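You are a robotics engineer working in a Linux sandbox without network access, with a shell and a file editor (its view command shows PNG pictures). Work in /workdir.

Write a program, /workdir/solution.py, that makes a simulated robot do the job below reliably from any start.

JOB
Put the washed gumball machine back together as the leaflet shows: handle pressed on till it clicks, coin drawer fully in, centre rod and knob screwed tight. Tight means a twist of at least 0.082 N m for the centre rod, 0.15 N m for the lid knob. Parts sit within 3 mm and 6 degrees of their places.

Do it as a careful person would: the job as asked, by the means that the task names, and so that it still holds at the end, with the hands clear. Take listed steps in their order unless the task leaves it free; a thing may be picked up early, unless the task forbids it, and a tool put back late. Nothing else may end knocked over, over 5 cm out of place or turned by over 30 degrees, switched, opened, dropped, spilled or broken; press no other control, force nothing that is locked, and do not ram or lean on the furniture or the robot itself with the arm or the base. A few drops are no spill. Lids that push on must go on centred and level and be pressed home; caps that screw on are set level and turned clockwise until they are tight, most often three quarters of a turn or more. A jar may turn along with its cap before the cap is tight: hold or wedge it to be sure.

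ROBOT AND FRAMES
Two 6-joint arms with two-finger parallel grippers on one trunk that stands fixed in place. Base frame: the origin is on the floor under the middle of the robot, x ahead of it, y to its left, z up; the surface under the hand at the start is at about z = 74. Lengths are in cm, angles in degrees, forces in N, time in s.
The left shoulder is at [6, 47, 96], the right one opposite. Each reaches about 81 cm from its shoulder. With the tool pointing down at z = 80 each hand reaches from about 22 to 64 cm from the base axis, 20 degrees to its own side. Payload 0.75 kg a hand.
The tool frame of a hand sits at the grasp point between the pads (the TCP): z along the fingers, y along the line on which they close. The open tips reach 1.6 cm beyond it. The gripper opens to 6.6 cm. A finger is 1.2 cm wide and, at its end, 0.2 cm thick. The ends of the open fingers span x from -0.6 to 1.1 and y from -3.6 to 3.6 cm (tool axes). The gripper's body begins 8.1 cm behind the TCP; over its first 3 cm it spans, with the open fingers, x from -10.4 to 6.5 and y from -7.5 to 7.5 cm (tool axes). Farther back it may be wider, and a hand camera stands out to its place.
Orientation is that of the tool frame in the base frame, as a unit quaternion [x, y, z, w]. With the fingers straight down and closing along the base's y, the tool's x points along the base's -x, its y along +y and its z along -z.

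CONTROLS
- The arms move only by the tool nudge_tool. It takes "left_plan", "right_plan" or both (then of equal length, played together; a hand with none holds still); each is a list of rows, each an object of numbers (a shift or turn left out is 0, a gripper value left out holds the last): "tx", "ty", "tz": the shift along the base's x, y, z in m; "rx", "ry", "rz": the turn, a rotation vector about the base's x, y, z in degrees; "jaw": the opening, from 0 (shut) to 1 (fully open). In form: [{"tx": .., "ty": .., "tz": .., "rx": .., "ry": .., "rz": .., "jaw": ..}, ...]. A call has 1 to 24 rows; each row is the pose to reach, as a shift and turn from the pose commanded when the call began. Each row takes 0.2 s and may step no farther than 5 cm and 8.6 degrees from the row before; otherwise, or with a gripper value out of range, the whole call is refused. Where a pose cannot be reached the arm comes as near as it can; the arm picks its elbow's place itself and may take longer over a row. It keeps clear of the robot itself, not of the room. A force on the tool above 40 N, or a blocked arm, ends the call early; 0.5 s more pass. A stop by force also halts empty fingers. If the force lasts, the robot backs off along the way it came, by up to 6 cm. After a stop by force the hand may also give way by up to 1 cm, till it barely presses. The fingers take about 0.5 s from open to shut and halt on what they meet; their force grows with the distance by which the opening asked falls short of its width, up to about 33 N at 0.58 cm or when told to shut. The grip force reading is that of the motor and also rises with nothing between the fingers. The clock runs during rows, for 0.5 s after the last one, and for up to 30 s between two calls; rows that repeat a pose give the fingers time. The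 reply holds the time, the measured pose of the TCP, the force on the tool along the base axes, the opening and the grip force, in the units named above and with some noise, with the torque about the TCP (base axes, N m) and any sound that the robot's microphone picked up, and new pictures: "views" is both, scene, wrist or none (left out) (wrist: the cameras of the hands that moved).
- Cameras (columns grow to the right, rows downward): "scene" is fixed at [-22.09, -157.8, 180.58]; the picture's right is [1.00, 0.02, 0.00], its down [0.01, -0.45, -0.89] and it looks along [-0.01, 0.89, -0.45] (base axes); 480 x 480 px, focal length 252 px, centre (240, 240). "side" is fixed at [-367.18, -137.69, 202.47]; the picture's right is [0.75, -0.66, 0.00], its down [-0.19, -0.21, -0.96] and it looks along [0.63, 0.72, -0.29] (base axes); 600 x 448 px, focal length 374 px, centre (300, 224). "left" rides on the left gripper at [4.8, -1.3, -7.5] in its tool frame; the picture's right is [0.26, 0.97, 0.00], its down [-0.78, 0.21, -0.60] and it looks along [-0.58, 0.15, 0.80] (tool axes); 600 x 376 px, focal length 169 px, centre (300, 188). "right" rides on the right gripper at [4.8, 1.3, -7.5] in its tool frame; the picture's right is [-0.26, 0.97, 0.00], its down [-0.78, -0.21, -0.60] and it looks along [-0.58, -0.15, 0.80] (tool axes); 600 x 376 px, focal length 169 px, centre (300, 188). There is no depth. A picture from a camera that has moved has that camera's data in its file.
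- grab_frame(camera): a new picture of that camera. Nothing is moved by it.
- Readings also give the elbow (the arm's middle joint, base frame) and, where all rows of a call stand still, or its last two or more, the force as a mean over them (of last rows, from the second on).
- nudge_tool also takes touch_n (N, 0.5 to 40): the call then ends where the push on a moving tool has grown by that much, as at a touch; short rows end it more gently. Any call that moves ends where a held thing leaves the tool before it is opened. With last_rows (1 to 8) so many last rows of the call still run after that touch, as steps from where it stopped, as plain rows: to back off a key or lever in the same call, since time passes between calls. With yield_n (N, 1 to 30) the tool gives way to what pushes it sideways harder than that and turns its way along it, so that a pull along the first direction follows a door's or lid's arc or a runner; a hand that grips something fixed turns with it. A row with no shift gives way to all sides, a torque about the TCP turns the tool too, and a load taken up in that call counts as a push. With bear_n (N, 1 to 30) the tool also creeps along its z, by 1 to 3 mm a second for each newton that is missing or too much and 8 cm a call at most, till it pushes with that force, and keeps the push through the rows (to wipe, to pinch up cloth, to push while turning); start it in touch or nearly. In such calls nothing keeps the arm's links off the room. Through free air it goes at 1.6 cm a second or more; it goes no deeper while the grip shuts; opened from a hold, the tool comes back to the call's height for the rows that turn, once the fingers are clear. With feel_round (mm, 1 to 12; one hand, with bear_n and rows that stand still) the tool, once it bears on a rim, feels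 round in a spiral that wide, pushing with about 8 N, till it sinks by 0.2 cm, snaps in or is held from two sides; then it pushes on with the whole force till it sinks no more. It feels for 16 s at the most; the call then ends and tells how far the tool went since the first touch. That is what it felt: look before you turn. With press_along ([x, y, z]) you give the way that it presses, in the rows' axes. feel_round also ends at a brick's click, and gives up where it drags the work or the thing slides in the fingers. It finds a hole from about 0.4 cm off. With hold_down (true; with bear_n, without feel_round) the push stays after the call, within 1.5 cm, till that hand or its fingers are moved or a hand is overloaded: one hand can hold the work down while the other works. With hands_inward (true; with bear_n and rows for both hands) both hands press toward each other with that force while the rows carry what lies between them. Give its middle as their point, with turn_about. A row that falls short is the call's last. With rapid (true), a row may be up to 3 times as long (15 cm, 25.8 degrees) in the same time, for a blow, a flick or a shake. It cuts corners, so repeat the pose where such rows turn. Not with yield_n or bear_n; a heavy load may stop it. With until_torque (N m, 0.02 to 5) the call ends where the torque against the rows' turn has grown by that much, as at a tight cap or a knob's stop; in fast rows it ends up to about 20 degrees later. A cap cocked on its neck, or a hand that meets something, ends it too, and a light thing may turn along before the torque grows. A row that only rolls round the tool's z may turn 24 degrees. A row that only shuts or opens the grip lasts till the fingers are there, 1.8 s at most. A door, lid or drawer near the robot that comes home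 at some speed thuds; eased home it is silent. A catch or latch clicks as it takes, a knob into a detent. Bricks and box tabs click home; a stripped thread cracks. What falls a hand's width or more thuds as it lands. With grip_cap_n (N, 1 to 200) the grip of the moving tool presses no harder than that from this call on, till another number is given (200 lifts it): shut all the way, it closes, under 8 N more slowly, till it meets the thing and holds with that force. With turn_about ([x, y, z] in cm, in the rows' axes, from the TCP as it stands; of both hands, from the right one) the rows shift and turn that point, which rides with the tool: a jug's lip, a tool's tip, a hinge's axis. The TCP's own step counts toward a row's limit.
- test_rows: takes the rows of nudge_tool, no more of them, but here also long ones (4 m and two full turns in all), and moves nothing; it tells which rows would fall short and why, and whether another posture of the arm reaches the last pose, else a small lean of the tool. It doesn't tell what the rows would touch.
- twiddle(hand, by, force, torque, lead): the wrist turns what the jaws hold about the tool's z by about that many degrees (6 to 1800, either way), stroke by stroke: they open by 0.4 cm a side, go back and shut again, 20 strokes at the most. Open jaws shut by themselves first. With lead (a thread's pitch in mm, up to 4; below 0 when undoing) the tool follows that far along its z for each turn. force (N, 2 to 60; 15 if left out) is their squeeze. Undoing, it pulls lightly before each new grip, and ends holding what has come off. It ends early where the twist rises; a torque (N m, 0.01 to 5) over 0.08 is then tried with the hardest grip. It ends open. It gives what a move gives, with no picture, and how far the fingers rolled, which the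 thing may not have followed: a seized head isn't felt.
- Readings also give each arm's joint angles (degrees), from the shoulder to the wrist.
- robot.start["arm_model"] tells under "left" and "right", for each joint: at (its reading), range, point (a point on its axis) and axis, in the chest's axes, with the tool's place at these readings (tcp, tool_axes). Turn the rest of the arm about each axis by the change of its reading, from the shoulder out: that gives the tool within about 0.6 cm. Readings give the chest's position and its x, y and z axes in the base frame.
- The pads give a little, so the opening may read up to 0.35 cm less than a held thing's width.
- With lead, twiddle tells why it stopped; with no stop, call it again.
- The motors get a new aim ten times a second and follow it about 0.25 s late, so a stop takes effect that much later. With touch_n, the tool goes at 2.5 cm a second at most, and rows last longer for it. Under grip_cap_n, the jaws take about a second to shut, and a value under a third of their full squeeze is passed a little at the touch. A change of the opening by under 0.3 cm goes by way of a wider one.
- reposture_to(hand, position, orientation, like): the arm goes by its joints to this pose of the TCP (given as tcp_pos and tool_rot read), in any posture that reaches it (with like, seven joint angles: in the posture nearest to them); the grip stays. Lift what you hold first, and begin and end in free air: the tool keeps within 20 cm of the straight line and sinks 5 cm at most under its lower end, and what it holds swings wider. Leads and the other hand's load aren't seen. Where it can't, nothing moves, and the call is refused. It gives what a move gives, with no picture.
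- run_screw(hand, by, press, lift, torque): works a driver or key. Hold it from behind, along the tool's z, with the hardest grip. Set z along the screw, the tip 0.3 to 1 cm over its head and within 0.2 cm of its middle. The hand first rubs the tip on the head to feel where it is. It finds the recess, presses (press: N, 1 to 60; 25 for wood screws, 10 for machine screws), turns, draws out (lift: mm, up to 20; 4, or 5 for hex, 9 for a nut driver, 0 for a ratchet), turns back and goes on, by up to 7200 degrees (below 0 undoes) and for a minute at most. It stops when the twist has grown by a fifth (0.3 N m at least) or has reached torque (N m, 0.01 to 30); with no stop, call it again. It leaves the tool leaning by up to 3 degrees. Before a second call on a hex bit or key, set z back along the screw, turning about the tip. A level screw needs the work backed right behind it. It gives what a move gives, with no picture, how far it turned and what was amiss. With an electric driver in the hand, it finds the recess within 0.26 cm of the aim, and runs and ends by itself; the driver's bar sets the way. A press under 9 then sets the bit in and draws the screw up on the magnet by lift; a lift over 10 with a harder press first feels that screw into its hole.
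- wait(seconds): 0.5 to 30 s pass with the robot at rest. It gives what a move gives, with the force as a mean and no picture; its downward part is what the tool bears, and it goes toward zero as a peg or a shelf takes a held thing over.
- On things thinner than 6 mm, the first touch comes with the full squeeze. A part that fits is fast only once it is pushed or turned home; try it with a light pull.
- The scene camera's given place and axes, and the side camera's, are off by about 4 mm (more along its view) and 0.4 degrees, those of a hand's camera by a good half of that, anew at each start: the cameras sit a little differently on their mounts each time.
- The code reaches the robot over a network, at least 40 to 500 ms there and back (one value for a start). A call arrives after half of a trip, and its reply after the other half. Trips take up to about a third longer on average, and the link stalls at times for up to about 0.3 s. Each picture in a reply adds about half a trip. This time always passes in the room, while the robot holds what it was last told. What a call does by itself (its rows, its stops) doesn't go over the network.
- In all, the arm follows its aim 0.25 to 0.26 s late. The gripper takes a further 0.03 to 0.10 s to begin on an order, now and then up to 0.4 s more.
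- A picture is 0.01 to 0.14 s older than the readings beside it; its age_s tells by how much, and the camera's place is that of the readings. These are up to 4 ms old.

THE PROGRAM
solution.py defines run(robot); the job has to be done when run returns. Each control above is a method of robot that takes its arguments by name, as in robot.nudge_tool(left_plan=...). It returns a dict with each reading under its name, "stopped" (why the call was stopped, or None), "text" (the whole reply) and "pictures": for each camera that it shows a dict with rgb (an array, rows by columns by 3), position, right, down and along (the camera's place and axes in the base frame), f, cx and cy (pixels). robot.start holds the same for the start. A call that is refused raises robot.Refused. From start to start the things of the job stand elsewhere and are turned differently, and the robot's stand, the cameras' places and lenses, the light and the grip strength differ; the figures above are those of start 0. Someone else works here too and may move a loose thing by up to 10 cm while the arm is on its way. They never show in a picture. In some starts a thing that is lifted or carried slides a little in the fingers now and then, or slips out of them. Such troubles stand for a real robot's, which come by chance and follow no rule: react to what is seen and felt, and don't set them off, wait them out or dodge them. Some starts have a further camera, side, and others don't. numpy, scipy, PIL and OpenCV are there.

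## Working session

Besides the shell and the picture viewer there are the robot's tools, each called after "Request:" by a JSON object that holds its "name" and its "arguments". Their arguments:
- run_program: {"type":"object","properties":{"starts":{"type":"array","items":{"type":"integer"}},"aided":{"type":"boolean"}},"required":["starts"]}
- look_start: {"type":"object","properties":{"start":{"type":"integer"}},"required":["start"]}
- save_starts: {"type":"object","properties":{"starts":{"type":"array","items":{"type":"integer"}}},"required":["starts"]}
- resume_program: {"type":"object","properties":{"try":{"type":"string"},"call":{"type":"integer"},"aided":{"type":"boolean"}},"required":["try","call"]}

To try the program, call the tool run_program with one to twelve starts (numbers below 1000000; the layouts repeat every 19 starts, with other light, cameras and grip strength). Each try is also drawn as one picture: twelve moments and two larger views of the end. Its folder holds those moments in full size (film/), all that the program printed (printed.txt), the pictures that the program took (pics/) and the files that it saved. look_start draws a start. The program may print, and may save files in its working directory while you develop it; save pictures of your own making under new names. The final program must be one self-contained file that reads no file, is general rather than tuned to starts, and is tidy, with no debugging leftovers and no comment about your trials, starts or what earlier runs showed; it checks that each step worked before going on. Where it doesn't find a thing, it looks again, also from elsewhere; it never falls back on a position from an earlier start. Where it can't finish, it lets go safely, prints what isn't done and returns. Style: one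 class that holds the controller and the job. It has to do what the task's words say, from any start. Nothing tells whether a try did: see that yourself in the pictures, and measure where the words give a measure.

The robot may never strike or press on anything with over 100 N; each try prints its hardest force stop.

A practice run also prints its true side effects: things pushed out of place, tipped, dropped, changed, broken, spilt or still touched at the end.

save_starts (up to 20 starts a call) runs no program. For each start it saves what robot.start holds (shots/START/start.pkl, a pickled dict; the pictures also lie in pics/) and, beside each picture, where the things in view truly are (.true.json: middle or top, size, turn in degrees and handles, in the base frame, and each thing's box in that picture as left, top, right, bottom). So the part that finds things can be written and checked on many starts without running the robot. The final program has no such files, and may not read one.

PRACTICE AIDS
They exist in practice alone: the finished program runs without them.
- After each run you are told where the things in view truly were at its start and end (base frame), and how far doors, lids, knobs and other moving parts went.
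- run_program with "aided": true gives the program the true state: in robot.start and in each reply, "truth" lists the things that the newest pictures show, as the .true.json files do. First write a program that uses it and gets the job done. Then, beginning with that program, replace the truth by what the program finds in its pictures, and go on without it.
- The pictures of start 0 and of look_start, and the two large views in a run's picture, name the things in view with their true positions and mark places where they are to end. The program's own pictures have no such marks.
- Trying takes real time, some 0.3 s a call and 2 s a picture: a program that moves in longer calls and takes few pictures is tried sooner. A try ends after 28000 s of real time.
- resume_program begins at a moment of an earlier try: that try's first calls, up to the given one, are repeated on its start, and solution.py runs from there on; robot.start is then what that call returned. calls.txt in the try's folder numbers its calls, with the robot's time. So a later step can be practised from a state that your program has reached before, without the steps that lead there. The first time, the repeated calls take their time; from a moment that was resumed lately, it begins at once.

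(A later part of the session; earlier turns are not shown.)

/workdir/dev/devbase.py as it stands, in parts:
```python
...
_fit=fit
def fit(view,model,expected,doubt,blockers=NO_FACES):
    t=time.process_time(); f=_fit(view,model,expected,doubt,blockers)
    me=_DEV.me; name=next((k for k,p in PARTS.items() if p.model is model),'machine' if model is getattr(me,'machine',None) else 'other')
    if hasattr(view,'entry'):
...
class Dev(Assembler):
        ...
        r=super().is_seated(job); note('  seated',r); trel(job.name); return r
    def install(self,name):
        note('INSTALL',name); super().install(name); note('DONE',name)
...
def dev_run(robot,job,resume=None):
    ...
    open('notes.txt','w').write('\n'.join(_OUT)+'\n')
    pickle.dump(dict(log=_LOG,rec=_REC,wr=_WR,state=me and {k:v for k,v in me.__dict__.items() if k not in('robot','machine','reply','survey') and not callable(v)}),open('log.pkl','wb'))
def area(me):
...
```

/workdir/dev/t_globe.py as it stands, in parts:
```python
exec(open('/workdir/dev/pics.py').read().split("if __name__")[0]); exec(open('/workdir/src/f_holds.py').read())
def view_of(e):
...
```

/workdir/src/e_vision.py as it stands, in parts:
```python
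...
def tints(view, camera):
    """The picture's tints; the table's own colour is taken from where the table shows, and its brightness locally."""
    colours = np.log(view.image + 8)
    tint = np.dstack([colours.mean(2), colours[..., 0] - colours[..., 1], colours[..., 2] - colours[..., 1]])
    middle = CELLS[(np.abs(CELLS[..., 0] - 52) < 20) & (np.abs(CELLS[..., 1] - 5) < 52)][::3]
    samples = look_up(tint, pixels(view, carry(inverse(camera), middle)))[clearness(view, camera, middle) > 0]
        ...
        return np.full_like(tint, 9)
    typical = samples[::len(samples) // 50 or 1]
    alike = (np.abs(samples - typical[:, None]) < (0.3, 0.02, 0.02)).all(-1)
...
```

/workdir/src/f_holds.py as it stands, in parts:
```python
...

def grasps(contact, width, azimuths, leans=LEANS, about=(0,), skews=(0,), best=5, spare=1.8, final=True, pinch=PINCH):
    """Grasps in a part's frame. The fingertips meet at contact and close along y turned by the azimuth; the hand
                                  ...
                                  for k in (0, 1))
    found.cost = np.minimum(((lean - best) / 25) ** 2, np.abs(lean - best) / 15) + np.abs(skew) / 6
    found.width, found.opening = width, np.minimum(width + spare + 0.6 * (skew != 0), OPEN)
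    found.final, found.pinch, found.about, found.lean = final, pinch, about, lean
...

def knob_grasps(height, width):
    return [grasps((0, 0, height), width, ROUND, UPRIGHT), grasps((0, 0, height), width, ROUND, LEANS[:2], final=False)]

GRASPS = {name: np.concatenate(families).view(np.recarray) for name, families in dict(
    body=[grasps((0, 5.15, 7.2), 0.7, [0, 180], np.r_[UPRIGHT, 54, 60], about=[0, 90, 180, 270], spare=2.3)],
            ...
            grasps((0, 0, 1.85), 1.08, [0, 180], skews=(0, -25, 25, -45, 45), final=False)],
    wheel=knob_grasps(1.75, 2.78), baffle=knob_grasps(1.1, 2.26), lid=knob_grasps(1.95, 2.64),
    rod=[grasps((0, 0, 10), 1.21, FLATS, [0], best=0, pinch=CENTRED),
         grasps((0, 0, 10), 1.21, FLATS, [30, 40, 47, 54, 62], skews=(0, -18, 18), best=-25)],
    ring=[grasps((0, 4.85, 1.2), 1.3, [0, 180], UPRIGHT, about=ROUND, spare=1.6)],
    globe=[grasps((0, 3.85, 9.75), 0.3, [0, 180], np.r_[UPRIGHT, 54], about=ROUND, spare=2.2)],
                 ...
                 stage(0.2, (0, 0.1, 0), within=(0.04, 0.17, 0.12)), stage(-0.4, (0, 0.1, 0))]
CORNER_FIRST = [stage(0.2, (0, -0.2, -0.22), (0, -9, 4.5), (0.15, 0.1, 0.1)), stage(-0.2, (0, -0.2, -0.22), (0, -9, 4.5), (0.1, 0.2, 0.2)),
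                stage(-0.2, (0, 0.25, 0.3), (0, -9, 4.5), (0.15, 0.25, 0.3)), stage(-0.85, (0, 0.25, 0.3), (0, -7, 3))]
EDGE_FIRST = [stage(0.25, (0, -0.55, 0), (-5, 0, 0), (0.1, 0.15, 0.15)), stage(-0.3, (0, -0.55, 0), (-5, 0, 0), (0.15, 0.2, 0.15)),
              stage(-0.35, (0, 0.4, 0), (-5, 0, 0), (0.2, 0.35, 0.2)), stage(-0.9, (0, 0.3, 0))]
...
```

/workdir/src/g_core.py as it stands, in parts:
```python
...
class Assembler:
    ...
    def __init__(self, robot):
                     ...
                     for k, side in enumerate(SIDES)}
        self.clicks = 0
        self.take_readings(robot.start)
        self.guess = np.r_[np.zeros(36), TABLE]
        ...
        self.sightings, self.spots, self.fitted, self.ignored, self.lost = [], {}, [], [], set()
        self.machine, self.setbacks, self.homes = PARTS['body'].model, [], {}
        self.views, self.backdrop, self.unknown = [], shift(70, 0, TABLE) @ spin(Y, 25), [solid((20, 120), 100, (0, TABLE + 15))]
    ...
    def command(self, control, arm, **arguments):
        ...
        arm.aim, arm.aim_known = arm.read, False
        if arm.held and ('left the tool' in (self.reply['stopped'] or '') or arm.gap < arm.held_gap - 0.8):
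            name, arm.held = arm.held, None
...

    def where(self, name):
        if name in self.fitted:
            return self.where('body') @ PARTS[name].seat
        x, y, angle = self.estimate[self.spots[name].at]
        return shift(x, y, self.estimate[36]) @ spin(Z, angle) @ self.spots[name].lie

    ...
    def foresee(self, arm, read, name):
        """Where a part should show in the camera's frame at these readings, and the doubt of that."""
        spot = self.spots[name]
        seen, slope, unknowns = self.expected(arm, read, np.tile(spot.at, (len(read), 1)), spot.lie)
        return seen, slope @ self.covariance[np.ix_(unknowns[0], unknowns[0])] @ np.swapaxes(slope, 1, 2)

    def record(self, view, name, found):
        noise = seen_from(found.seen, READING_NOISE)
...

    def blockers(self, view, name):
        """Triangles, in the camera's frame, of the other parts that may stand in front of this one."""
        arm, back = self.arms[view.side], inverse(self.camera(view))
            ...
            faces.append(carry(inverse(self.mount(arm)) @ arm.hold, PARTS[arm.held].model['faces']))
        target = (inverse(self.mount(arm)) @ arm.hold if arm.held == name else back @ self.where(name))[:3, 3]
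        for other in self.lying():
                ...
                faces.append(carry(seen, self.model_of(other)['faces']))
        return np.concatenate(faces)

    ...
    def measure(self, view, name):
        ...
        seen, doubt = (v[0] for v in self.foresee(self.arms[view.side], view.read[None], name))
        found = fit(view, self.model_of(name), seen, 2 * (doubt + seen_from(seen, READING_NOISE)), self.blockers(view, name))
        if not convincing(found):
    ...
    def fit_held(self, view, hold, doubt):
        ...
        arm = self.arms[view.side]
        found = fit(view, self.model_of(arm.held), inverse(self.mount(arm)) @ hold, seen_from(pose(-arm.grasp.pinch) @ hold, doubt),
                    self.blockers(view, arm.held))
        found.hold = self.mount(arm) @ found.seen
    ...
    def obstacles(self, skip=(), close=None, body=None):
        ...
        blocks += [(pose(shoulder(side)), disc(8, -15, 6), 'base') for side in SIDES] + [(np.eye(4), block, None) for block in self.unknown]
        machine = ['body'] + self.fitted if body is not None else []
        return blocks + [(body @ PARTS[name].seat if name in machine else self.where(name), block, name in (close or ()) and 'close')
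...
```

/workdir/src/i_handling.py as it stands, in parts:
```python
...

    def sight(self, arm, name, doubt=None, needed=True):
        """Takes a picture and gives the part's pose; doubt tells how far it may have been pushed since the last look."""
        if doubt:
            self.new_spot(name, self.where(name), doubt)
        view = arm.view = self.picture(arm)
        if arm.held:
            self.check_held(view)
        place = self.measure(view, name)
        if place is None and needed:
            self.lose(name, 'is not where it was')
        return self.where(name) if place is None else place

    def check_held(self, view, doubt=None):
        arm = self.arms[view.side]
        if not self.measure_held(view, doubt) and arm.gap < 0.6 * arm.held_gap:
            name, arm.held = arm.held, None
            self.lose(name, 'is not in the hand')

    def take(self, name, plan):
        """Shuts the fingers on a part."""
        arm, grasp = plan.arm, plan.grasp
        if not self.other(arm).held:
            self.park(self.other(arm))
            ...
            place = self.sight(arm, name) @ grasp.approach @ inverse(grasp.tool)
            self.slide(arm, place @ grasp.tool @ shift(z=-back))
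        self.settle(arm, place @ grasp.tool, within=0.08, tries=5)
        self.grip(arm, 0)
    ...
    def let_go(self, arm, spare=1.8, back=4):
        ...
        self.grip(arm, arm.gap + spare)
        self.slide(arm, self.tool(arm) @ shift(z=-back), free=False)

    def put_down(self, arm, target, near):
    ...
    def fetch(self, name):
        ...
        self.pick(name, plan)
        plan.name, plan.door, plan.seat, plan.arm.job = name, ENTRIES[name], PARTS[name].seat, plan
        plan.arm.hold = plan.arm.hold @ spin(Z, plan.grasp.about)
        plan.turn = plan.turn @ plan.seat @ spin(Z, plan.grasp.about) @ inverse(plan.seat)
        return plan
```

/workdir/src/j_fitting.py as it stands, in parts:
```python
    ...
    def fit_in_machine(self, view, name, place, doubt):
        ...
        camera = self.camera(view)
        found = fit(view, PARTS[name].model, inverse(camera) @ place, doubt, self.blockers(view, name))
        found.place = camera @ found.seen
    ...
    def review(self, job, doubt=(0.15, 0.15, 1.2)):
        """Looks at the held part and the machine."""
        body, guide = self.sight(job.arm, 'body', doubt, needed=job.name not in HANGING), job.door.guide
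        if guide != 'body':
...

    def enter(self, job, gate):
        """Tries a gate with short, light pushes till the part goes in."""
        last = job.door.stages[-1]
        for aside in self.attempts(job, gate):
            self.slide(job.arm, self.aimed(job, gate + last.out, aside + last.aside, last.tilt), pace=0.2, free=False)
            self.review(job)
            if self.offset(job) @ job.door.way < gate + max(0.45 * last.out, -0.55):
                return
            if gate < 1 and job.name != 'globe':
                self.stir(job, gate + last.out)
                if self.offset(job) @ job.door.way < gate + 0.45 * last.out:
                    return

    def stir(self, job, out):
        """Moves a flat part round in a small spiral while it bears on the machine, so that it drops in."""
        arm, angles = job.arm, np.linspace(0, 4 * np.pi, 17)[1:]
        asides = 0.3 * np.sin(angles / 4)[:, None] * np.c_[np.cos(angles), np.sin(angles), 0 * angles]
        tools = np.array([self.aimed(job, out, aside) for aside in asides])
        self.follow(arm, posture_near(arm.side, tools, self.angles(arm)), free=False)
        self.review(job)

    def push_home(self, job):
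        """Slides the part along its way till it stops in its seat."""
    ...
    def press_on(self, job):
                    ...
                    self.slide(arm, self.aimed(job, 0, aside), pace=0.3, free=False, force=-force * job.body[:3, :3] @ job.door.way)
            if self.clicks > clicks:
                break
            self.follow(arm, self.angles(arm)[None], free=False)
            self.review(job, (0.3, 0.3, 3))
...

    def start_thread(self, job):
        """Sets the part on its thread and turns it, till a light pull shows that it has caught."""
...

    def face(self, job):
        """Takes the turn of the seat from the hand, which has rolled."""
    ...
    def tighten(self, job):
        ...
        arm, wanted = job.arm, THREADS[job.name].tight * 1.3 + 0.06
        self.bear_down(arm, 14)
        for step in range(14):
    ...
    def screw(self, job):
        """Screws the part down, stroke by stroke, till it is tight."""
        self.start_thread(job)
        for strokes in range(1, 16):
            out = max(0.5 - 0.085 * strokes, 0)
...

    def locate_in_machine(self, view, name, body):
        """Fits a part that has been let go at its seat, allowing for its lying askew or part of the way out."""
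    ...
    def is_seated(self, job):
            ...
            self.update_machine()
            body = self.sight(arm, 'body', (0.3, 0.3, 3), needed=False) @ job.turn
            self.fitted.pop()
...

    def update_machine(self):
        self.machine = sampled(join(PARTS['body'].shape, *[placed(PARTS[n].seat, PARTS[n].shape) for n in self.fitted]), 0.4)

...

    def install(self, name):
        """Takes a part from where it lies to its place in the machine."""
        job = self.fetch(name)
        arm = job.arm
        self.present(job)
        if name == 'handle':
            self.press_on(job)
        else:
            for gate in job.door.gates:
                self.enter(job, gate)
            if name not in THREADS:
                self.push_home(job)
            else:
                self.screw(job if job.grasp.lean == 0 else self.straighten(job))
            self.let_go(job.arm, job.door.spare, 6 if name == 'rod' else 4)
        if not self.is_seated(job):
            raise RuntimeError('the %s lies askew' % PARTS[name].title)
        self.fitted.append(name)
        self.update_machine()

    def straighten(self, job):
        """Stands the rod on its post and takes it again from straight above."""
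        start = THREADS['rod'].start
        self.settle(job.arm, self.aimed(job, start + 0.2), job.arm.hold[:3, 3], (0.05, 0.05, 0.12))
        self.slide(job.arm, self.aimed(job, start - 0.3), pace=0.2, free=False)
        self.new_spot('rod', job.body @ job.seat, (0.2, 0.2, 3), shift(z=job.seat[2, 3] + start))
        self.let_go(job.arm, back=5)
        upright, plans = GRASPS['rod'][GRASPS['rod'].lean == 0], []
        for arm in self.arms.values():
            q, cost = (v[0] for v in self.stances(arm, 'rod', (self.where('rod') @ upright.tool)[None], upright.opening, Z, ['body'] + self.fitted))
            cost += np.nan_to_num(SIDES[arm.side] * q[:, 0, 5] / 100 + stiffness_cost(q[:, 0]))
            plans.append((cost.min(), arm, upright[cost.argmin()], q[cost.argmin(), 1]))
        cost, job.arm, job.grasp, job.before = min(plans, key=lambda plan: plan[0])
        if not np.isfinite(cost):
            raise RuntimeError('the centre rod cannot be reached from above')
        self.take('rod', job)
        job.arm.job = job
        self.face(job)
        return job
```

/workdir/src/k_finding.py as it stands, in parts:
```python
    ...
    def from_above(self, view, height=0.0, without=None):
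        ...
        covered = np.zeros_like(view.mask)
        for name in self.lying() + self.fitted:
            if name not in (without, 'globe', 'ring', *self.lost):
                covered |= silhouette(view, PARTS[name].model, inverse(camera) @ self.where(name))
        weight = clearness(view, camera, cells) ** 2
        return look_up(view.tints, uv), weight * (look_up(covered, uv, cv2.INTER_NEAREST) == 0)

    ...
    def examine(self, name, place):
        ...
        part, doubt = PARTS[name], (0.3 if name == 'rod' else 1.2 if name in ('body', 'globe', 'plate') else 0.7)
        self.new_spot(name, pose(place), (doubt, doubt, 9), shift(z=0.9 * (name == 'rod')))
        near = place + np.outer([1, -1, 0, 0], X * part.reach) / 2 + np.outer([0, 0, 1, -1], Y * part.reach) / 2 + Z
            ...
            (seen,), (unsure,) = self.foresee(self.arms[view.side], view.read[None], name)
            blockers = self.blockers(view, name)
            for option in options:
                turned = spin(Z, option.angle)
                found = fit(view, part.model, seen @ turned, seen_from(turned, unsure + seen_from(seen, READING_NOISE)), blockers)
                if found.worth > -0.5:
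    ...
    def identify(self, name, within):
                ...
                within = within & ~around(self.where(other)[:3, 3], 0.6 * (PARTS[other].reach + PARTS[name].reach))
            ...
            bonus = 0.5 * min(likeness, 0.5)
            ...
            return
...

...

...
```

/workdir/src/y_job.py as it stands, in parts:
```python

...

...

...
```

```bash
cd /workdir; cat > /tmp/e.py <<'E'
exec(open('/workdir/dev/sub.py').read())
# ---- vision
cut('src/e_vision.py',"    middle = CELLS[(np.abs(CELLS[..., 0] - 52)","    typical = ","""    middle = CELLS[(np.abs(CELLS[..., 0] - 52) < 20) & (np.abs(CELLS[..., 1] - 3) < 40)][::3]
    samples = look_up(tint, pixels(view, carry(inverse(camera), middle)))[clearness(view, camera, middle) > 0]
    if len(samples) < 50:
        return np.full_like(tint, np.nan)
""")
sub('src/e_vision.py','''is taken from where the table shows, and its brightness locally."""''','''is taken from its middle, and its brightness locally."""''')
sub('src/k_finding.py',"""        weight = clearness(view, camera, cells) ** 2
        return look_up(view.tints, uv), weight""","""        weight = clearness(view, camera, cells) ** 2 * np.isfinite(view.tints[0, 0, 0])
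        return np.nan_to_num(look_up(view.tints, uv)), weight""")
# ---- holds
sub('src/f_holds.py',"""    wheel=knob_grasps(1.75, 2.78), baffle=knob_grasps(1.1, 2.26), lid=knob_grasps(1.95, 2.64),""","""    wheel=hub_grasps(1.75, 2.78, UPRIGHT), baffle=hub_grasps(1.1, 2.26, UPRIGHT), lid=hub_grasps(1.95, 2.64, UPRIGHT[:5]),""")
cut('src/f_holds.py',"def knob_grasps","GRASPS =","""def hub_grasps(height, width, leans):
    return [grasps((0, 0, height), width, ROUND, leans), grasps((0, 0, height), width, ROUND, np.setdiff1d(LEANS, leans), final=False)]


""")
sub('src/f_holds.py',"[30, 40, 47, 54, 62], skews=(0, -18, 18), best=-25)","[-62, -54, -47, -40, -30, -20, 58], skews=(0, -18, 18), best=0, extra=2.5)")
sub('src/f_holds.py',"final=True, pinch=PINCH):","final=True, pinch=PINCH,\n           extra=0.0):")
sub('src/f_holds.py',"+ np.abs(skew) / 6\n","+ np.abs(skew) / 6 + extra\n")
sub('src/f_holds.py',"ring=[grasps((0, 4.85, 1.2), 1.3,","ring=[grasps((0, 5.22, 1.45), 0.55,")
cut('src/f_holds.py',"CORNER_FIRST =","EDGE_FIRST =","""CORNER_FIRST = [stage(0.2, (0, -0.25, -0.25), (0, -9, 4.5), (0.15, 0.12, 0.1)), stage(-0.17, (0, -0.25, -0.25), (0, -9, 4.5), (0.08, 0.2, 0.2)),
                stage(-0.17, (0, 0.3, 0.45), (0, -9, 4.5), (0.15, 0.25, 0.25)), stage(-0.9, (0, 0.2, 0.35), (0, -4.5, 2))]
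""")
# ---- core
sub('src/g_core.py',"arm.gap < arm.held_gap - 0.8):","arm.gap < min(0.12, arm.held_gap - 0.25)):")
sub('src/g_core.py',"""        self.lost.add(name)
        raise""","""        self.lost.add(name)
        self.views = []
        raise""")
sub('src/g_core.py',"""    def blockers(self, view, name):
        \"\"\"Triangles, in the camera's frame, of the other parts that may stand in front of this one.\"\"\"""","""    def blockers(self, view, name, seen):
        \"\"\"Triangles, in the camera's frame, of the other parts that may stand in front of one that has pose seen.\"\"\"""")
cut('src/g_core.py',"        target = (inverse(self.mount(arm))","        return np.concatenate(faces)","""        for other in set(self.lying()) - self.lost - {name}:
            there = back @ self.where(other)
            if norm(np.cross(there[:3, 3], unit(seen[:3, 3]))) < 14 and there[2, 3] < seen[2, 3] + 12:
                faces.append(carry(there, self.model_of(other)['faces']))
""")
sub('src/g_core.py',"READING_NOISE)), self.blockers(view, name))","READING_NOISE)), self.blockers(view, name, seen))")
sub('src/g_core.py',"""        found = fit(view, self.model_of(arm.held), inverse(self.mount(arm)) @ hold, seen_from(pose(-arm.grasp.pinch) @ hold, doubt),
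                    self.blockers(view, arm.held))""","""        seen = inverse(self.mount(arm)) @ hold
        found = fit(view, self.model_of(arm.held), seen, seen_from(pose(-arm.grasp.pinch) @ hold, doubt), self.blockers(view, arm.held, seen))""")
sub('src/k_finding.py',"self.blockers(view, name)","self.blockers(view, name, seen)")
sub('src/g_core.py',"""        machine = ['body'] + self.fitted if body""","""        blocks += [(self.where(name), disc(PARTS[name].reach + 7, 0, 2 * PARTS[name].solids[0].half[2]), None)
                   for name in self.lost if name in self.spots]
        machine = ['body'] + self.fitted if body""")
sub('src/g_core.py',"        self.clicks = 0\n","        self.clicks, self.handle_clicked = 0, False\n")
# ---- handling
cut('src/i_handling.py',"    def sight(","    def check_held(",'''    def sight(self, arm, name, doubt=None, needed=True):
        """Takes a picture and gives the part's pose; doubt tells how far it may have been pushed since the last look."""
        if doubt:
            self.new_spot(name, self.where(name), doubt)
        view = arm.view = self.picture(arm)
        if arm.held:
            self.check_held(view)
        place, spot = self.measure(view, name), self.spots[name]
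        if place is None and name == 'body' and arm.held not in HANGING:
            self.new_spot(name, self.where(name), (0.9, 0.9, 7))
            place = self.measure(view, name)
        if place is None:
            self.spots[name] = spot
            if needed:
                self.lose(name, 'is not where it was')
        if not arm.job:
            self.watch(view, name)
        return self.where(name) if place is None else place

''')
sub('src/i_handling.py',"""            self.slide(arm, place @ grasp.tool @ shift(z=-back))
""","""            if self.lost and not self.other(arm).held:
                raise RuntimeError('something has been moved')
            self.slide(arm, place @ grasp.tool @ shift(z=-back))
""")
sub('src/i_handling.py',"""        self.slide(arm, self.tool(arm) @ shift(z=-back), free=False)
""","""        tools = self.tool(arm) @ shift(z=-np.linspace(0, back, 9))
        within_reach = np.cumprod(leeway(posture_near(arm.side, tools, self.angles(arm))) > -8).sum()
        self.slide(arm, tools[max(within_reach - 1, 0)], free=False)
""")
sub('src/i_handling.py',"""        plan.name, plan.door, plan.seat, plan.arm.job = name, ENTRIES[name], PARTS[name].seat, plan
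        plan.arm.hold = plan.arm.hold @ spin(Z, plan.grasp.about)
        plan.turn = plan.turn @ plan.seat @ spin(Z, plan.grasp.about) @ inverse(plan.seat)
        return plan""","""        job = self.begin_job(name, plan)
        job.arm.hold = job.arm.hold @ spin(Z, job.grasp.about)
        job.turn = job.turn @ job.seat @ spin(Z, job.grasp.about) @ inverse(job.seat)
        return job

    def begin_job(self, name, plan):
        plan.name, plan.door, plan.seat, plan.body, plan.arm.job = name, ENTRIES[name], PARTS[name].seat, self.where('body'), plan
        return plan""")
# ---- fitting
sub('src/j_fitting.py',"""        found = fit(view, PARTS[name].model, inverse(camera) @ place, doubt, self.blockers(view, name))""","""        found = fit(view, PARTS[name].model, inverse(camera) @ place, doubt, self.blockers(view, name, inverse(camera) @ place))""")
sub('src/j_fitting.py',"needed=job.name not in HANGING)","needed=False)")
cut('src/j_fitting.py',"    def enter(","    def push_home(",'''    def enter(self, job, gate):
        """Tries a gate with short, light pushes till the part goes in."""
        last = job.door.stages[-1]
        for aside in self.attempts(job, gate):
            self.slide(job.arm, self.aimed(job, gate + last.out, aside + last.aside, last.tilt), pace=0.2, free=False)
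            for stirred in (False, True):
                if stirred:
                    self.stir(job, gate + last.out, last.aside, last.tilt)
                self.review(job)
                if self.offset(job) @ job.door.way < gate + max(0.45 * last.out, -0.55):
                    return

    def stir(self, job, out, aside, tilt):
        """Moves the part round in a small spiral while it bears on the machine, so that it drops in."""
        arm, door, angles = job.arm, job.door, np.linspace(0, 4 * np.pi, 17)[1:, None]
        spiral = np.sin(angles / 4) * (np.cos(angles) * np.roll(door.way, 1) + np.sin(angles) * np.roll(door.way, 2))
        tools = np.array([self.aimed(job, out, aside + np.minimum(2.5 * door.play, 0.3) * way, tilt) for way in spiral])
        self.follow(arm, posture_near(arm.side, tools, self.angles(arm)), free=False)

''')
sub('src/j_fitting.py',"""            if self.clicks > clicks:
                break
""","""            self.handle_clicked = self.clicks > clicks
            if self.handle_clicked:
                break
""")
cut('src/j_fitting.py',"    def start_thread(","    def face(",'''    def turn_on(self, job):
        """Turns a part that stands on its thread. Tells whether it has caught, so that it resists a light pull."""
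        arm = job.arm
        self.bear_down(arm, 4)
        self.stroke(arm)
        self.bear_down(arm, 0)
        before = self.tool(arm)
        self.slide(arm, shift(z=0.7) @ before, pace=0.3, free=False)
        if (self.tool(arm) - before)[2, 3] < 0.38:
            return True
        self.unwind(arm)
        self.face(job)
        return False

    def start_thread(self, job):
        start = THREADS[job.name].start
        for aside in self.attempts(job, start, 8):
            self.slide(job.arm, self.aimed(job, start - 0.3, aside), pace=0.2, free=False)
            if self.turn_on(job):
                return

''')
sub('src/j_fitting.py',"""        self.start_thread(job)
        for strokes""","""        for strokes""")
sub('src/j_fitting.py',"self.bear_down(arm, 14)","self.bear_down(arm, 3)")
cut('src/j_fitting.py',"    def locate_in_machine(","    def update_machine(",'''    def locate_in_machine(self, view, name, body, twist):
        """Fits a part at its seat, allowing for its lying askew, part of the way out or turned by about twist."""
        door, seat = ENTRIES[name], PARTS[name].seat
        tilts = [turn(6 * way) for way in (X, -X, Y, -Y)] if name not in (*SIDE_PARTS, 'rod') else []
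        guesses = [pose(door.way * out) @ seat for out in (0, 0.6, 1.2, door.clear)]
        guesses += [pose(Z * 0.45) @ seat @ pose(rotation=t) for t in tilts]
        fits = [self.fit_in_machine(view, name, body @ guess, spread(0.12, 0.12, 0.12, 1.5, 1.5, twist)) for guess in guesses]
        return max(fits, key=lambda found: found.evidence + 0.06 * found.weight * (found is fits[0]))

    def inspect(self, arm, name, turned, twist=1.5, looks=range(3)):
        """Looks for a part in the machine, from where the hand is (look 0) and from elsewhere. If it is there, that becomes
        its spot. Gives the step from its seat to it, or None; turned is the turn of that seat in the body."""
        seat, best = turned @ PARTS[name].seat, None
        for look in looks:
            if look:
                body = self.where('body')
                self.look_at(arm, carry(body @ seat, Z), body[:3, :3] @ ENTRIES[name].way if name in SIDE_PARTS else None)
            self.update_machine(name)
            body = self.sight(arm, 'body', (0.3, 0.3, 3), needed=False)
            self.update_machine()
            found = self.locate_in_machine(arm.view, name, body @ turned, twist)
            found.miss = step_between(body @ seat, found.place)
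            if convincing(found) and (best is None or found.worth > best.worth or is_home(name, found.miss)):
                best = found
                if is_home(name, best.miss):
                    break
        if best:
            place = moved(self.where('body') @ seat, best.miss)
            self.new_spot(name, place, (0.2, 0.2, 2), spin(Z, -heading(place)) @ shift(*-place[:2, 3], -self.estimate[36]) @ place)
            return best.miss

    def find_in_machine(self, name):
        """Looks whether a lost part lies in the machine; if it has dropped right into its place, it counts as fitted."""
        arm = min(self.arms.values(), key=lambda arm: norm((shoulder(arm.side) - self.where('body')[:3, 3])[:2]) + 99 * bool(arm.held))
        self.park(self.other(arm))
        self.lost.discard(name)
        miss = self.inspect(arm, name, np.eye(4), 1.5 if name in SIDE_PARTS else 25, (1, 2))
        if miss is None:
            self.lost.add(name)
        elif is_home(name, miss) and name not in THREADS and (name != 'handle' or self.handle_clicked):
            self.count_in(name)
        return miss is not None

    def count_in(self, name):
        self.fitted.append(name)
        self.update_machine()

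''')
sub('src/j_fitting.py',"def update_machine(self):","def update_machine(self, *more):")
sub('src/j_fitting.py',"for n in self.fitted]), 0.4)","for n in {*self.fitted, *more}]), 0.4)")
cut('src/j_fitting.py',"    def install(",None,'''    def install(self, name):
        """Takes a part from where it lies to its place in the machine."""
        if name in self.fitted:
            return
        job = self.screw_in(name) if name in THREADS else self.bring_in(name)
        if name == 'handle':
            self.press_on(job)
        else:
            if name not in THREADS:
                self.push_home(job)
            self.let_go(job.arm, job.door.spare, 6 if name == 'rod' else 4)
        self.new_spot(name, job.body @ job.seat)
        miss = self.inspect(job.arm, name, job.turn)
        if miss is None:
            self.lose(name, 'is not in its place')
        if not is_home(name, miss):
            raise RuntimeError('the %s lies askew' % PARTS[name].title)
        self.count_in(name)

    def bring_in(self, name):
        """Takes a part, unless a hand still has it, through the narrow places on its way."""
        job = next((arm.job for arm in self.arms.values() if arm.held == name), None) or self.fetch(name)
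        self.present(job)
        for gate in job.door.gates if name != 'handle' else ():
            self.enter(job, gate)
        return job

    def screw_in(self, name):
        """Starts a part on its thread and screws it tight."""
        start, there = THREADS[name].start, (inverse(self.where('body') @ PARTS[name].seat) @ self.where(name))[:3, 3]
        job = None if name in self.lying() and norm(there[:2]) < 0.4 and -0.3 < there[2] < start + 0.3 else self.bring_in(name)
        if job and job.grasp.lean:
            self.settle(job.arm, self.aimed(job, start + 0.2), job.arm.hold[:3, 3], (0.05, 0.05, 0.12))
            for push in (self.slide, self.stir):
                push(*((job.arm, self.aimed(job, start - 0.3), 0.2, None, False) if push == self.slide else (job, start - 0.3, 0, (0, 0, 0))))
            self.review(job)
            if norm(self.offset(job) - Z * start) > 0.4:
                raise RuntimeError('the %s does not stand on its thread' % PARTS[name].title)
            self.new_spot(name, job.body @ job.seat, (0.2, 0.2, 3), shift(z=job.seat[2, 3] + start))
            self.let_go(job.arm, back=5)
            job = None
        standing, job = job is None, job or self.take_from_above(name)
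        if not (standing and self.turn_on(job)):
            self.start_thread(job)
        self.screw(job)
        return job

    def take_from_above(self, name):
        """Grips a part that stands on its thread, with the wrist's axis in line with it."""
        upright, plans = GRASPS[name][GRASPS[name].final & (GRASPS[name].lean == 0)], []
        for arm in self.arms.values():
            tools = (self.where(name) @ upright.tool)[None]
            q, cost = (v[0] for v in self.stances(arm, name, tools, upright.opening, Z, ['body'] + self.fitted))
            cost += np.nan_to_num(SIDES[arm.side] * q[:, 0, 5] / 100 + stiffness_cost(q[:, 0]))
            plans.append(SimpleNamespace(arm=arm, grasp=upright[cost.argmin()], before=q[cost.argmin(), 1], cost=cost.min()))
        plan = min(plans, key=lambda plan: plan.cost)
        if not np.isfinite(plan.cost):
            raise RuntimeError('the %s cannot be reached from above' % PARTS[name].title)
        self.take(name, plan)
        job = self.begin_job(name, plan)
        job.there = self.angles(job.arm)
        self.face(job)
        return job
''')
sub('src/j_fitting.py',"""            for push in (self.slide, self.stir):
                push(*((job.arm, self.aimed(job, start - 0.3), 0.2, None, False) if push == self.slide else (job, start - 0.3, 0, (0, 0, 0))))
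""","""            self.slide(job.arm, self.aimed(job, start - 0.3), pace=0.2, free=False)
""")
open('/workdir/src/f_holds.py','a').write('''

def is_home(name, miss):
    """Whether a part that is this step away from its seat counts as in place."""
    period = PARTS[name].period
    turned = period and name not in THREADS and abs(wrap(miss[5], period)) > 5
    return norm(miss[:3]) < 0.3 and norm(miss[3:5]) < 3.5 and not turned
''')
sub('src/k_finding.py',"""        if last is not None and self.in_machine(name) and self.find_in_machine(name):
            return
""","""        if name == self.in_hand and norm(last[:2] - self.where('body')[:2, 3]) < SWEEP + 4 and self.find_in_machine(name):
            return
""")
cut('src/k_finding.py',"    def calibrate(",None,'''    def calibrate(self, arm):
        """Looks at the body from the postures that tell most about the arm's errors."""
        self.park(self.other(arm))
        done = []
        for _ in range(3):
            q = self.viewpoints(arm, carry(self.where('body'), 5 * Z), [19, 24, 32], [35, 50, 65, 80], margin=3)[0]
            q = q[self.random.permutation(len(q))[:120]]
            if not len(q):
                return
            seen, doubt = self.foresee(arm, self.readings_for(arm, q), 'body')
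            noise = np.array([seen_from(s, READING_NOISE) + spread(0.02, 0.1) for s in seen])
            gain = np.log(np.linalg.det(np.eye(6) + np.linalg.inv(noise) @ doubt))
            done.append(q[(self.effort(arm, q) - gain + 0.15 * norm(seen[:, :3, 3]) + sum(5 * (norm(q - d) < 40) for d in done)).argmin()])
            self.travel(arm, done[-1])
            self.sight(arm, 'body')
            for name in set(self.lying()) - self.lost - {'body'}:
                if norm((self.where(name) - self.camera(arm.view))[:3, 3]) < 28:
                    self.measure(arm.view, name)
''')
sub('src/k_finding.py',"        if name == self.in_hand and","        if name == self.under_way and")
sub('src/g_core.py',"self.machine, self.setbacks, self.homes = PARTS['body'].model, [], {}","self.machine, self.setbacks, self.homes, self.under_way = PARTS['body'].model, [], {}, None")
sub('src/j_fitting.py',"""        if name in self.fitted:
            return
        job =""","""        if name in self.fitted:
            return
        self.under_way = name
        job =""")
open('/workdir/src/y_job.py','w').write('''
    # ------------------------------------------------------------ the job

    def free_hand(self, arm, keep='rod'):
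        """Takes a held part out of the machine and stands it back where it came from. The rod cannot stand, and is kept."""
        job, name = arm.job, arm.held
        if job and name and norm(self.offset(job)) < job.door.clear + 1.5:
            before = self.tool(arm)
            self.slide(arm, pose(job.body[:3, :3] @ job.door.way * 0.8) @ before, pace=0.3, free=False)
            if norm((self.tool(arm) - before)[:3, 3]) > 0.35:
                self.slide(arm, self.aimed(job, job.door.clear + 2), pace=0.7, free=False)
            else:
                self.new_spot(name, self.tool(arm) @ arm.hold)
                self.lost.add(name)
                name = None
        if name == 'body':
            self.new_spot(name, self.tool(arm) @ arm.hold)
            self.lost.add(name)
        if name not in (None, 'body', keep):
            target = self.homes[name]
            self.put_down(arm, target, postures(arm.side, shift(z=3) @ target @ inverse(arm.hold))[0])
        elif name != keep and self.tool(arm)[2, 3] < TABLE + 26:
            self.let_go(arm, 1.5, 3)

    def persist(self, step, *arguments):
        """Does a step; after a setback it frees the hands, looks for what was lost and tries again."""
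        for setbacks in range(8):
            try:
                if setbacks:
                    for arm in sorted(self.arms.values(), key=lambda arm: bool(arm.held)):
                        self.free_hand(arm)
                if setbacks in (2, 5):
                    self.lost |= {'body', self.under_way} & set(self.lying())
                    self.views = []
                for name in [*LOOKS, 'rod']:
                    if name in self.lost:
                        self.find(name)
                return step(*arguments)
            except (RuntimeError, ValueError, self.robot.Refused) as trouble:
                self.report(trouble)
        raise RuntimeError('too many setbacks')

    def report(self, trouble):
        print('Setback: %s.' % trouble)

    def assemble(self):
        self.persist(self.survey)
        self.persist(self.map_table)
        for arm in reversed(self.arms.values()):
            self.persist(self.calibrate, arm)
        for names in STAGES:
            for k, name in enumerate(names):
                if name in (*SIDE_PARTS, 'wheel'):
                    self.persist(self.bring_body, names[k:])
                self.persist(self.install, name)

    def work(self):
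        """Does the job, or as much of it as it can, and ends with the hands empty and clear."""
        try:
            self.assemble()
        except RuntimeError:
            print('Not done:', ', '.join(PARTS[name].title for names in STAGES for name in names if name not in self.fitted))
        for arm in self.arms.values():
            try:
                if arm.held:
                    self.free_hand(arm, keep='')
                self.park(arm)
            except (RuntimeError, ValueError, self.robot.Refused) as trouble:
                self.report(trouble)
''')
sub('src/k_finding.py',"""            if self.identify(name, WORK_AREA & (last is None or around(last, radius + 6))):
                return
""","""            if self.identify(name, WORK_AREA & (last is None or around(last, radius + 6))):
                break
""")
sub('src/k_finding.py',"""            if name not in self.lost and radius > 14:
                return
""","""            if name not in self.lost and radius > 14:
                break
""")
sub('src/k_finding.py',"""nowhere to be seen' % PARTS[name].title)
""","""nowhere to be seen' % PARTS[name].title)
        if name == 'rest' and 'rod' in self.lying():
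            self.lost.add('rod')
""")
sub('src/k_finding.py',"""        last = self.where(name)[:3, 3] if name in self.spots else None
""","""        last = self.where(name)[:3, 3] if name in self.spots else self.where('rest')[:3, 3] if name == 'rod' else None
""")
sub('src/g_core.py',"""        self.lost.add(name)
        self.views = []
""","""        self.lost |= {name, 'rest'} if name == 'rod' else {name}
        self.views = []
""")
E
python /tmp/e.py; grep -n "is_seated\|straighten\|work_area" src/*.py dev/devbase.py dev/common.py
```

```text
dev/devbase.py:64:    def is_seated(self,job):
dev/devbase.py:65:        r=super().is_seated(job); note('  seated',r); trel(job.name); return r
dev/devbase.py:93:    P=np.array([me.where(n)[:2,3] for n in me.spots]); a,b=P.min(0)-5,P.max(0)+5; a[0]=min(a[0],24); me.work_area=np.array([a,(b[0]-8,a[1]),(b[0]-8,b[1]),(a[0],b[1])],np.float32)
```

```bash
cd /workdir; cat > /tmp/e.py <<'E'
exec(open('/workdir/dev/sub.py').read())
sub('src/g_core.py',"    def where(self, name):",'''    def spot_in_machine(self, name, place):
        """Gives a part a spot at a pose that is not flat on the table."""
        self.new_spot(name, place, (0.2, 0.2, 3), spin(Z, -heading(place)) @ shift(*-place[:2, 3], -self.estimate[36]) @ place)

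    def where(self, name):''')
cut('src/j_fitting.py',"            place = moved(self.where('body') @ seat, best.miss)","            return best.miss","            self.spot_in_machine(name, moved(self.where('body') @ seat, best.miss))\n")
sub('src/j_fitting.py',"        self.new_spot(name, job.body @ job.seat)\n","        self.spot_in_machine(name, self.where('body') @ job.turn @ job.seat)\n")
sub('src/j_fitting.py',"self.new_spot(name, job.body @ job.seat, (0.2, 0.2, 3), shift(z=job.seat[2, 3] + start))","self.spot_in_machine(name, self.where('body') @ job.turn @ shift(z=start) @ job.seat)")
sub('src/j_fitting.py',"""        self.park(self.other(arm))
        self.lost.discard(name)
""","""        spot = self.spots[name]
        self.spot_in_machine(name, self.where('body') @ PARTS[name].seat)
        self.lost.discard(name)
        self.park(self.other(arm))
""")
sub('src/j_fitting.py',"""        if miss is None:
            self.lost.add(name)
""","""        if miss is None:
            self.spots[name] = spot
            self.lost.add(name)
""")
sub('src/j_fitting.py',"""        self.fitted.append(name)
        self.update_machine()
""","""        self.fitted.append(name)
        self.lost.discard(name)
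        self.update_machine()
""")
sub('src/k_finding.py',"if norm((place - camera)[:3, 3]) < 36 and (","if not self.in_machine(name) and norm((place - camera)[:3, 3]) < 36 and (")
sub('src/k_finding.py',"found = fit(view, part.model, seen @ turned,","found = fit(view, self.model_of(name), seen @ turned,")
sub('src/k_finding.py',"        for name in self.lying() + self.fitted:\n","        for name in self.lying() + self.fitted * (without != 'body'):\n")
sub('src/k_finding.py',"""        for place, likeness in self.likely_places(name, within) if name != 'rod' else [(self.where('rest')[:3, 3], 1)]:
""","""        places = self.likely_places(name, within) if name != 'rod' else [(self.where('rest')[:3, 3], 1)]
        if old and all(norm((place - self.where(name)[:3, 3])[:2]) > 1.5 for place, _ in places):
            places.append((self.where(name)[:3, 3], 0.1))
        for place, likeness in places:
""")
sub('src/k_finding.py',"""        self.new_spot(name, pose(place), (doubt""","""        place = np.r_[place[:2], TABLE]
        self.new_spot(name, pose(place), (doubt""")
sub('src/i_handling.py',"""        arm, grasp = plan.arm, plan.grasp
""","""        arm, grasp, self.views = plan.arm, plan.grasp, []
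""")
cut('dev/devbase.py',"    def is_seated(","    def install(","""    def inspect(self,arm,name,*a):
        r=super().inspect(arm,name,*a); note('  inspected',name,r); trel(name); return r
    def find(self,name):
        note('FIND',name); super().find(name); note('  found',self.where(name)[:3,3],heading(self.where(name))); self.tell(name)
    def identify(self,name,within):
        r=super().identify(name,within); t=_DEV.truth.get(name)
        if name in self.spots and t and name not in self.lost:
            d=step_between(true_pose(t),self.where(name)); a=abs(wrap(d[5],PARTS[name].period)) if PARTS[name].period and name!='rod' else 0
            if norm(d[:2])>2.5 or a>10 or not r: note('  identify',name,r,d)
        else: note('  identify',name,r)
        return r
    def lose(self,name,why):
        note('  gaps',[a.gap for a in self.arms.values()]); super().lose(name,why)
    def stir(self,*a):
        note('    stir'); super().stir(*a)
""")
sub('dev/devbase.py',"def fit(view,model,expected,doubt,blockers=NO_FACES):\n","def fit(view,model,expected,doubt,blockers=NO_FACES):\n    if sys._getframe(1).f_code.co_name=='examine': return _fit(view,model,expected,doubt,blockers)\n")
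sub('dev/devbase.py',"if k not in('robot','machine','reply','survey')","if k not in('robot','machine','reply','survey','views')")
open('/workdir/dev/x10.py','w').write('''
class Knob(Dev):
    def yaws(self,label,arm):
        self.picture(arm); t=_DEV.now
        note('   YAW',label,*['%s %s'%(n,t[n]['yaw']) for n in('knob','lid','rod','body') if n in t])
    def ladder(self,arm,steps):
        for torque in steps:
            a=arm.read[5]; ran=self.roll(arm,20,1.0,until_torque=torque); tw=[self.twist(arm)] if ran else []
            note('   ladder',torque,'ran' if ran else 'STOP',abs(arm.read[5]-a),'gap',arm.gap); self.bear_down(arm,0)
            if ran: break
    def screw(self,job):
        if job.name=='rod': return super().screw(job)
        arm=job.arm
        for strokes in range(1,12):
            self.regrip(job,max(.5-.085*strokes,0)); self.bear_down(arm,3)
            if not self.stroke(arm): break
        self.regrip(job,0); self.yaws('stop',arm)
        self.ladder(arm,(.12,.15,.18,.21,.25)); self.yaws('centred',arm)
        self.regrip(job,0); arm.held=None; self.grip(arm,arm.gap+1.3)
        self.settle(arm,self.tool(arm)@shift(x=-.29),CENTRED,(.06,.06,.12),tries=4); self.grip(arm,0); self.yaws('shifted',arm)
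        self.ladder(arm,(.15,.18,.21,.25)); self.yaws('offcentre',arm)
        self.regrip(job,0); arm.held=None
        for torque in (.18,.25):
            self.command('twiddle',arm,hand=arm.side,by=60,force=60,torque=torque,lead=1); self.yaws('twiddle %s'%torque,arm)
        self.follow(arm,self.angles(arm)[None],free=False)
Dev=Knob
def run(robot): dev_run(robot,lambda me:me.work())
''')
E
python /tmp/e.py; dev/mk.sh x10; cat > dev/cache.py <<'E'
# survey state of every layout, for planning tests
exec(open('/workdir/dev/off.py').read())
for n in eval(sys.argv[1]):
    me,T=offline(n); me.overlook=lambda *a:None; me.survey(); print(n,me.lost,flush=True)
    for k in me.lost: me.new_spot(k,true_pose(T[k]),lie=shift(z=.9*(k=='rod')))
    me.lost=set(); me.map_table()
    pickle.dump({k:getattr(me,k) for k in('spots','estimate','covariance','guess','guess_doubt','table_room','unknown','backdrop')},open('/workdir/dev/state%d.pkl'%(n%19),'wb'))
E
export OMP_NUM_THREADS=1; timeout 200 python dev/fake.py 0 2>&1 | tail -5; grep -v fit /tmp/notes.txt | head -20 | cut -c1-200
```

```text
[5 c5 p1] right [ 35.51 -26.89 104.02]
[7 c7 p2] right [ 51.16 -31.53 102.39]
[9 c9 p3] right [ 37.59 -16.05 106.13]
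[14 c11 p4] right [ 53.81 -13.75 103.98]
[22 c14 p5] right [ 48.06 -60.17 101.1 ]
[25 c16 p6] right [ 50.05 -17.79 104.09]
[36 c20 p7] left [ 43.66  40.86 104.69]
[38 c22 p8] left [ 46.35  39.82 103.77]
[40 c24 p9] left [ 43.41  21.85 105.14]
[43 c26 p10] left [ 38.86  50.5  103.47]
[46 c28 p11] left [ 54.45  18.41 103.36]
[50 c30 p12] left [ 51.9   53.41 106.73]
[50 c30 p12] real 2.95 cpu 3.53
```

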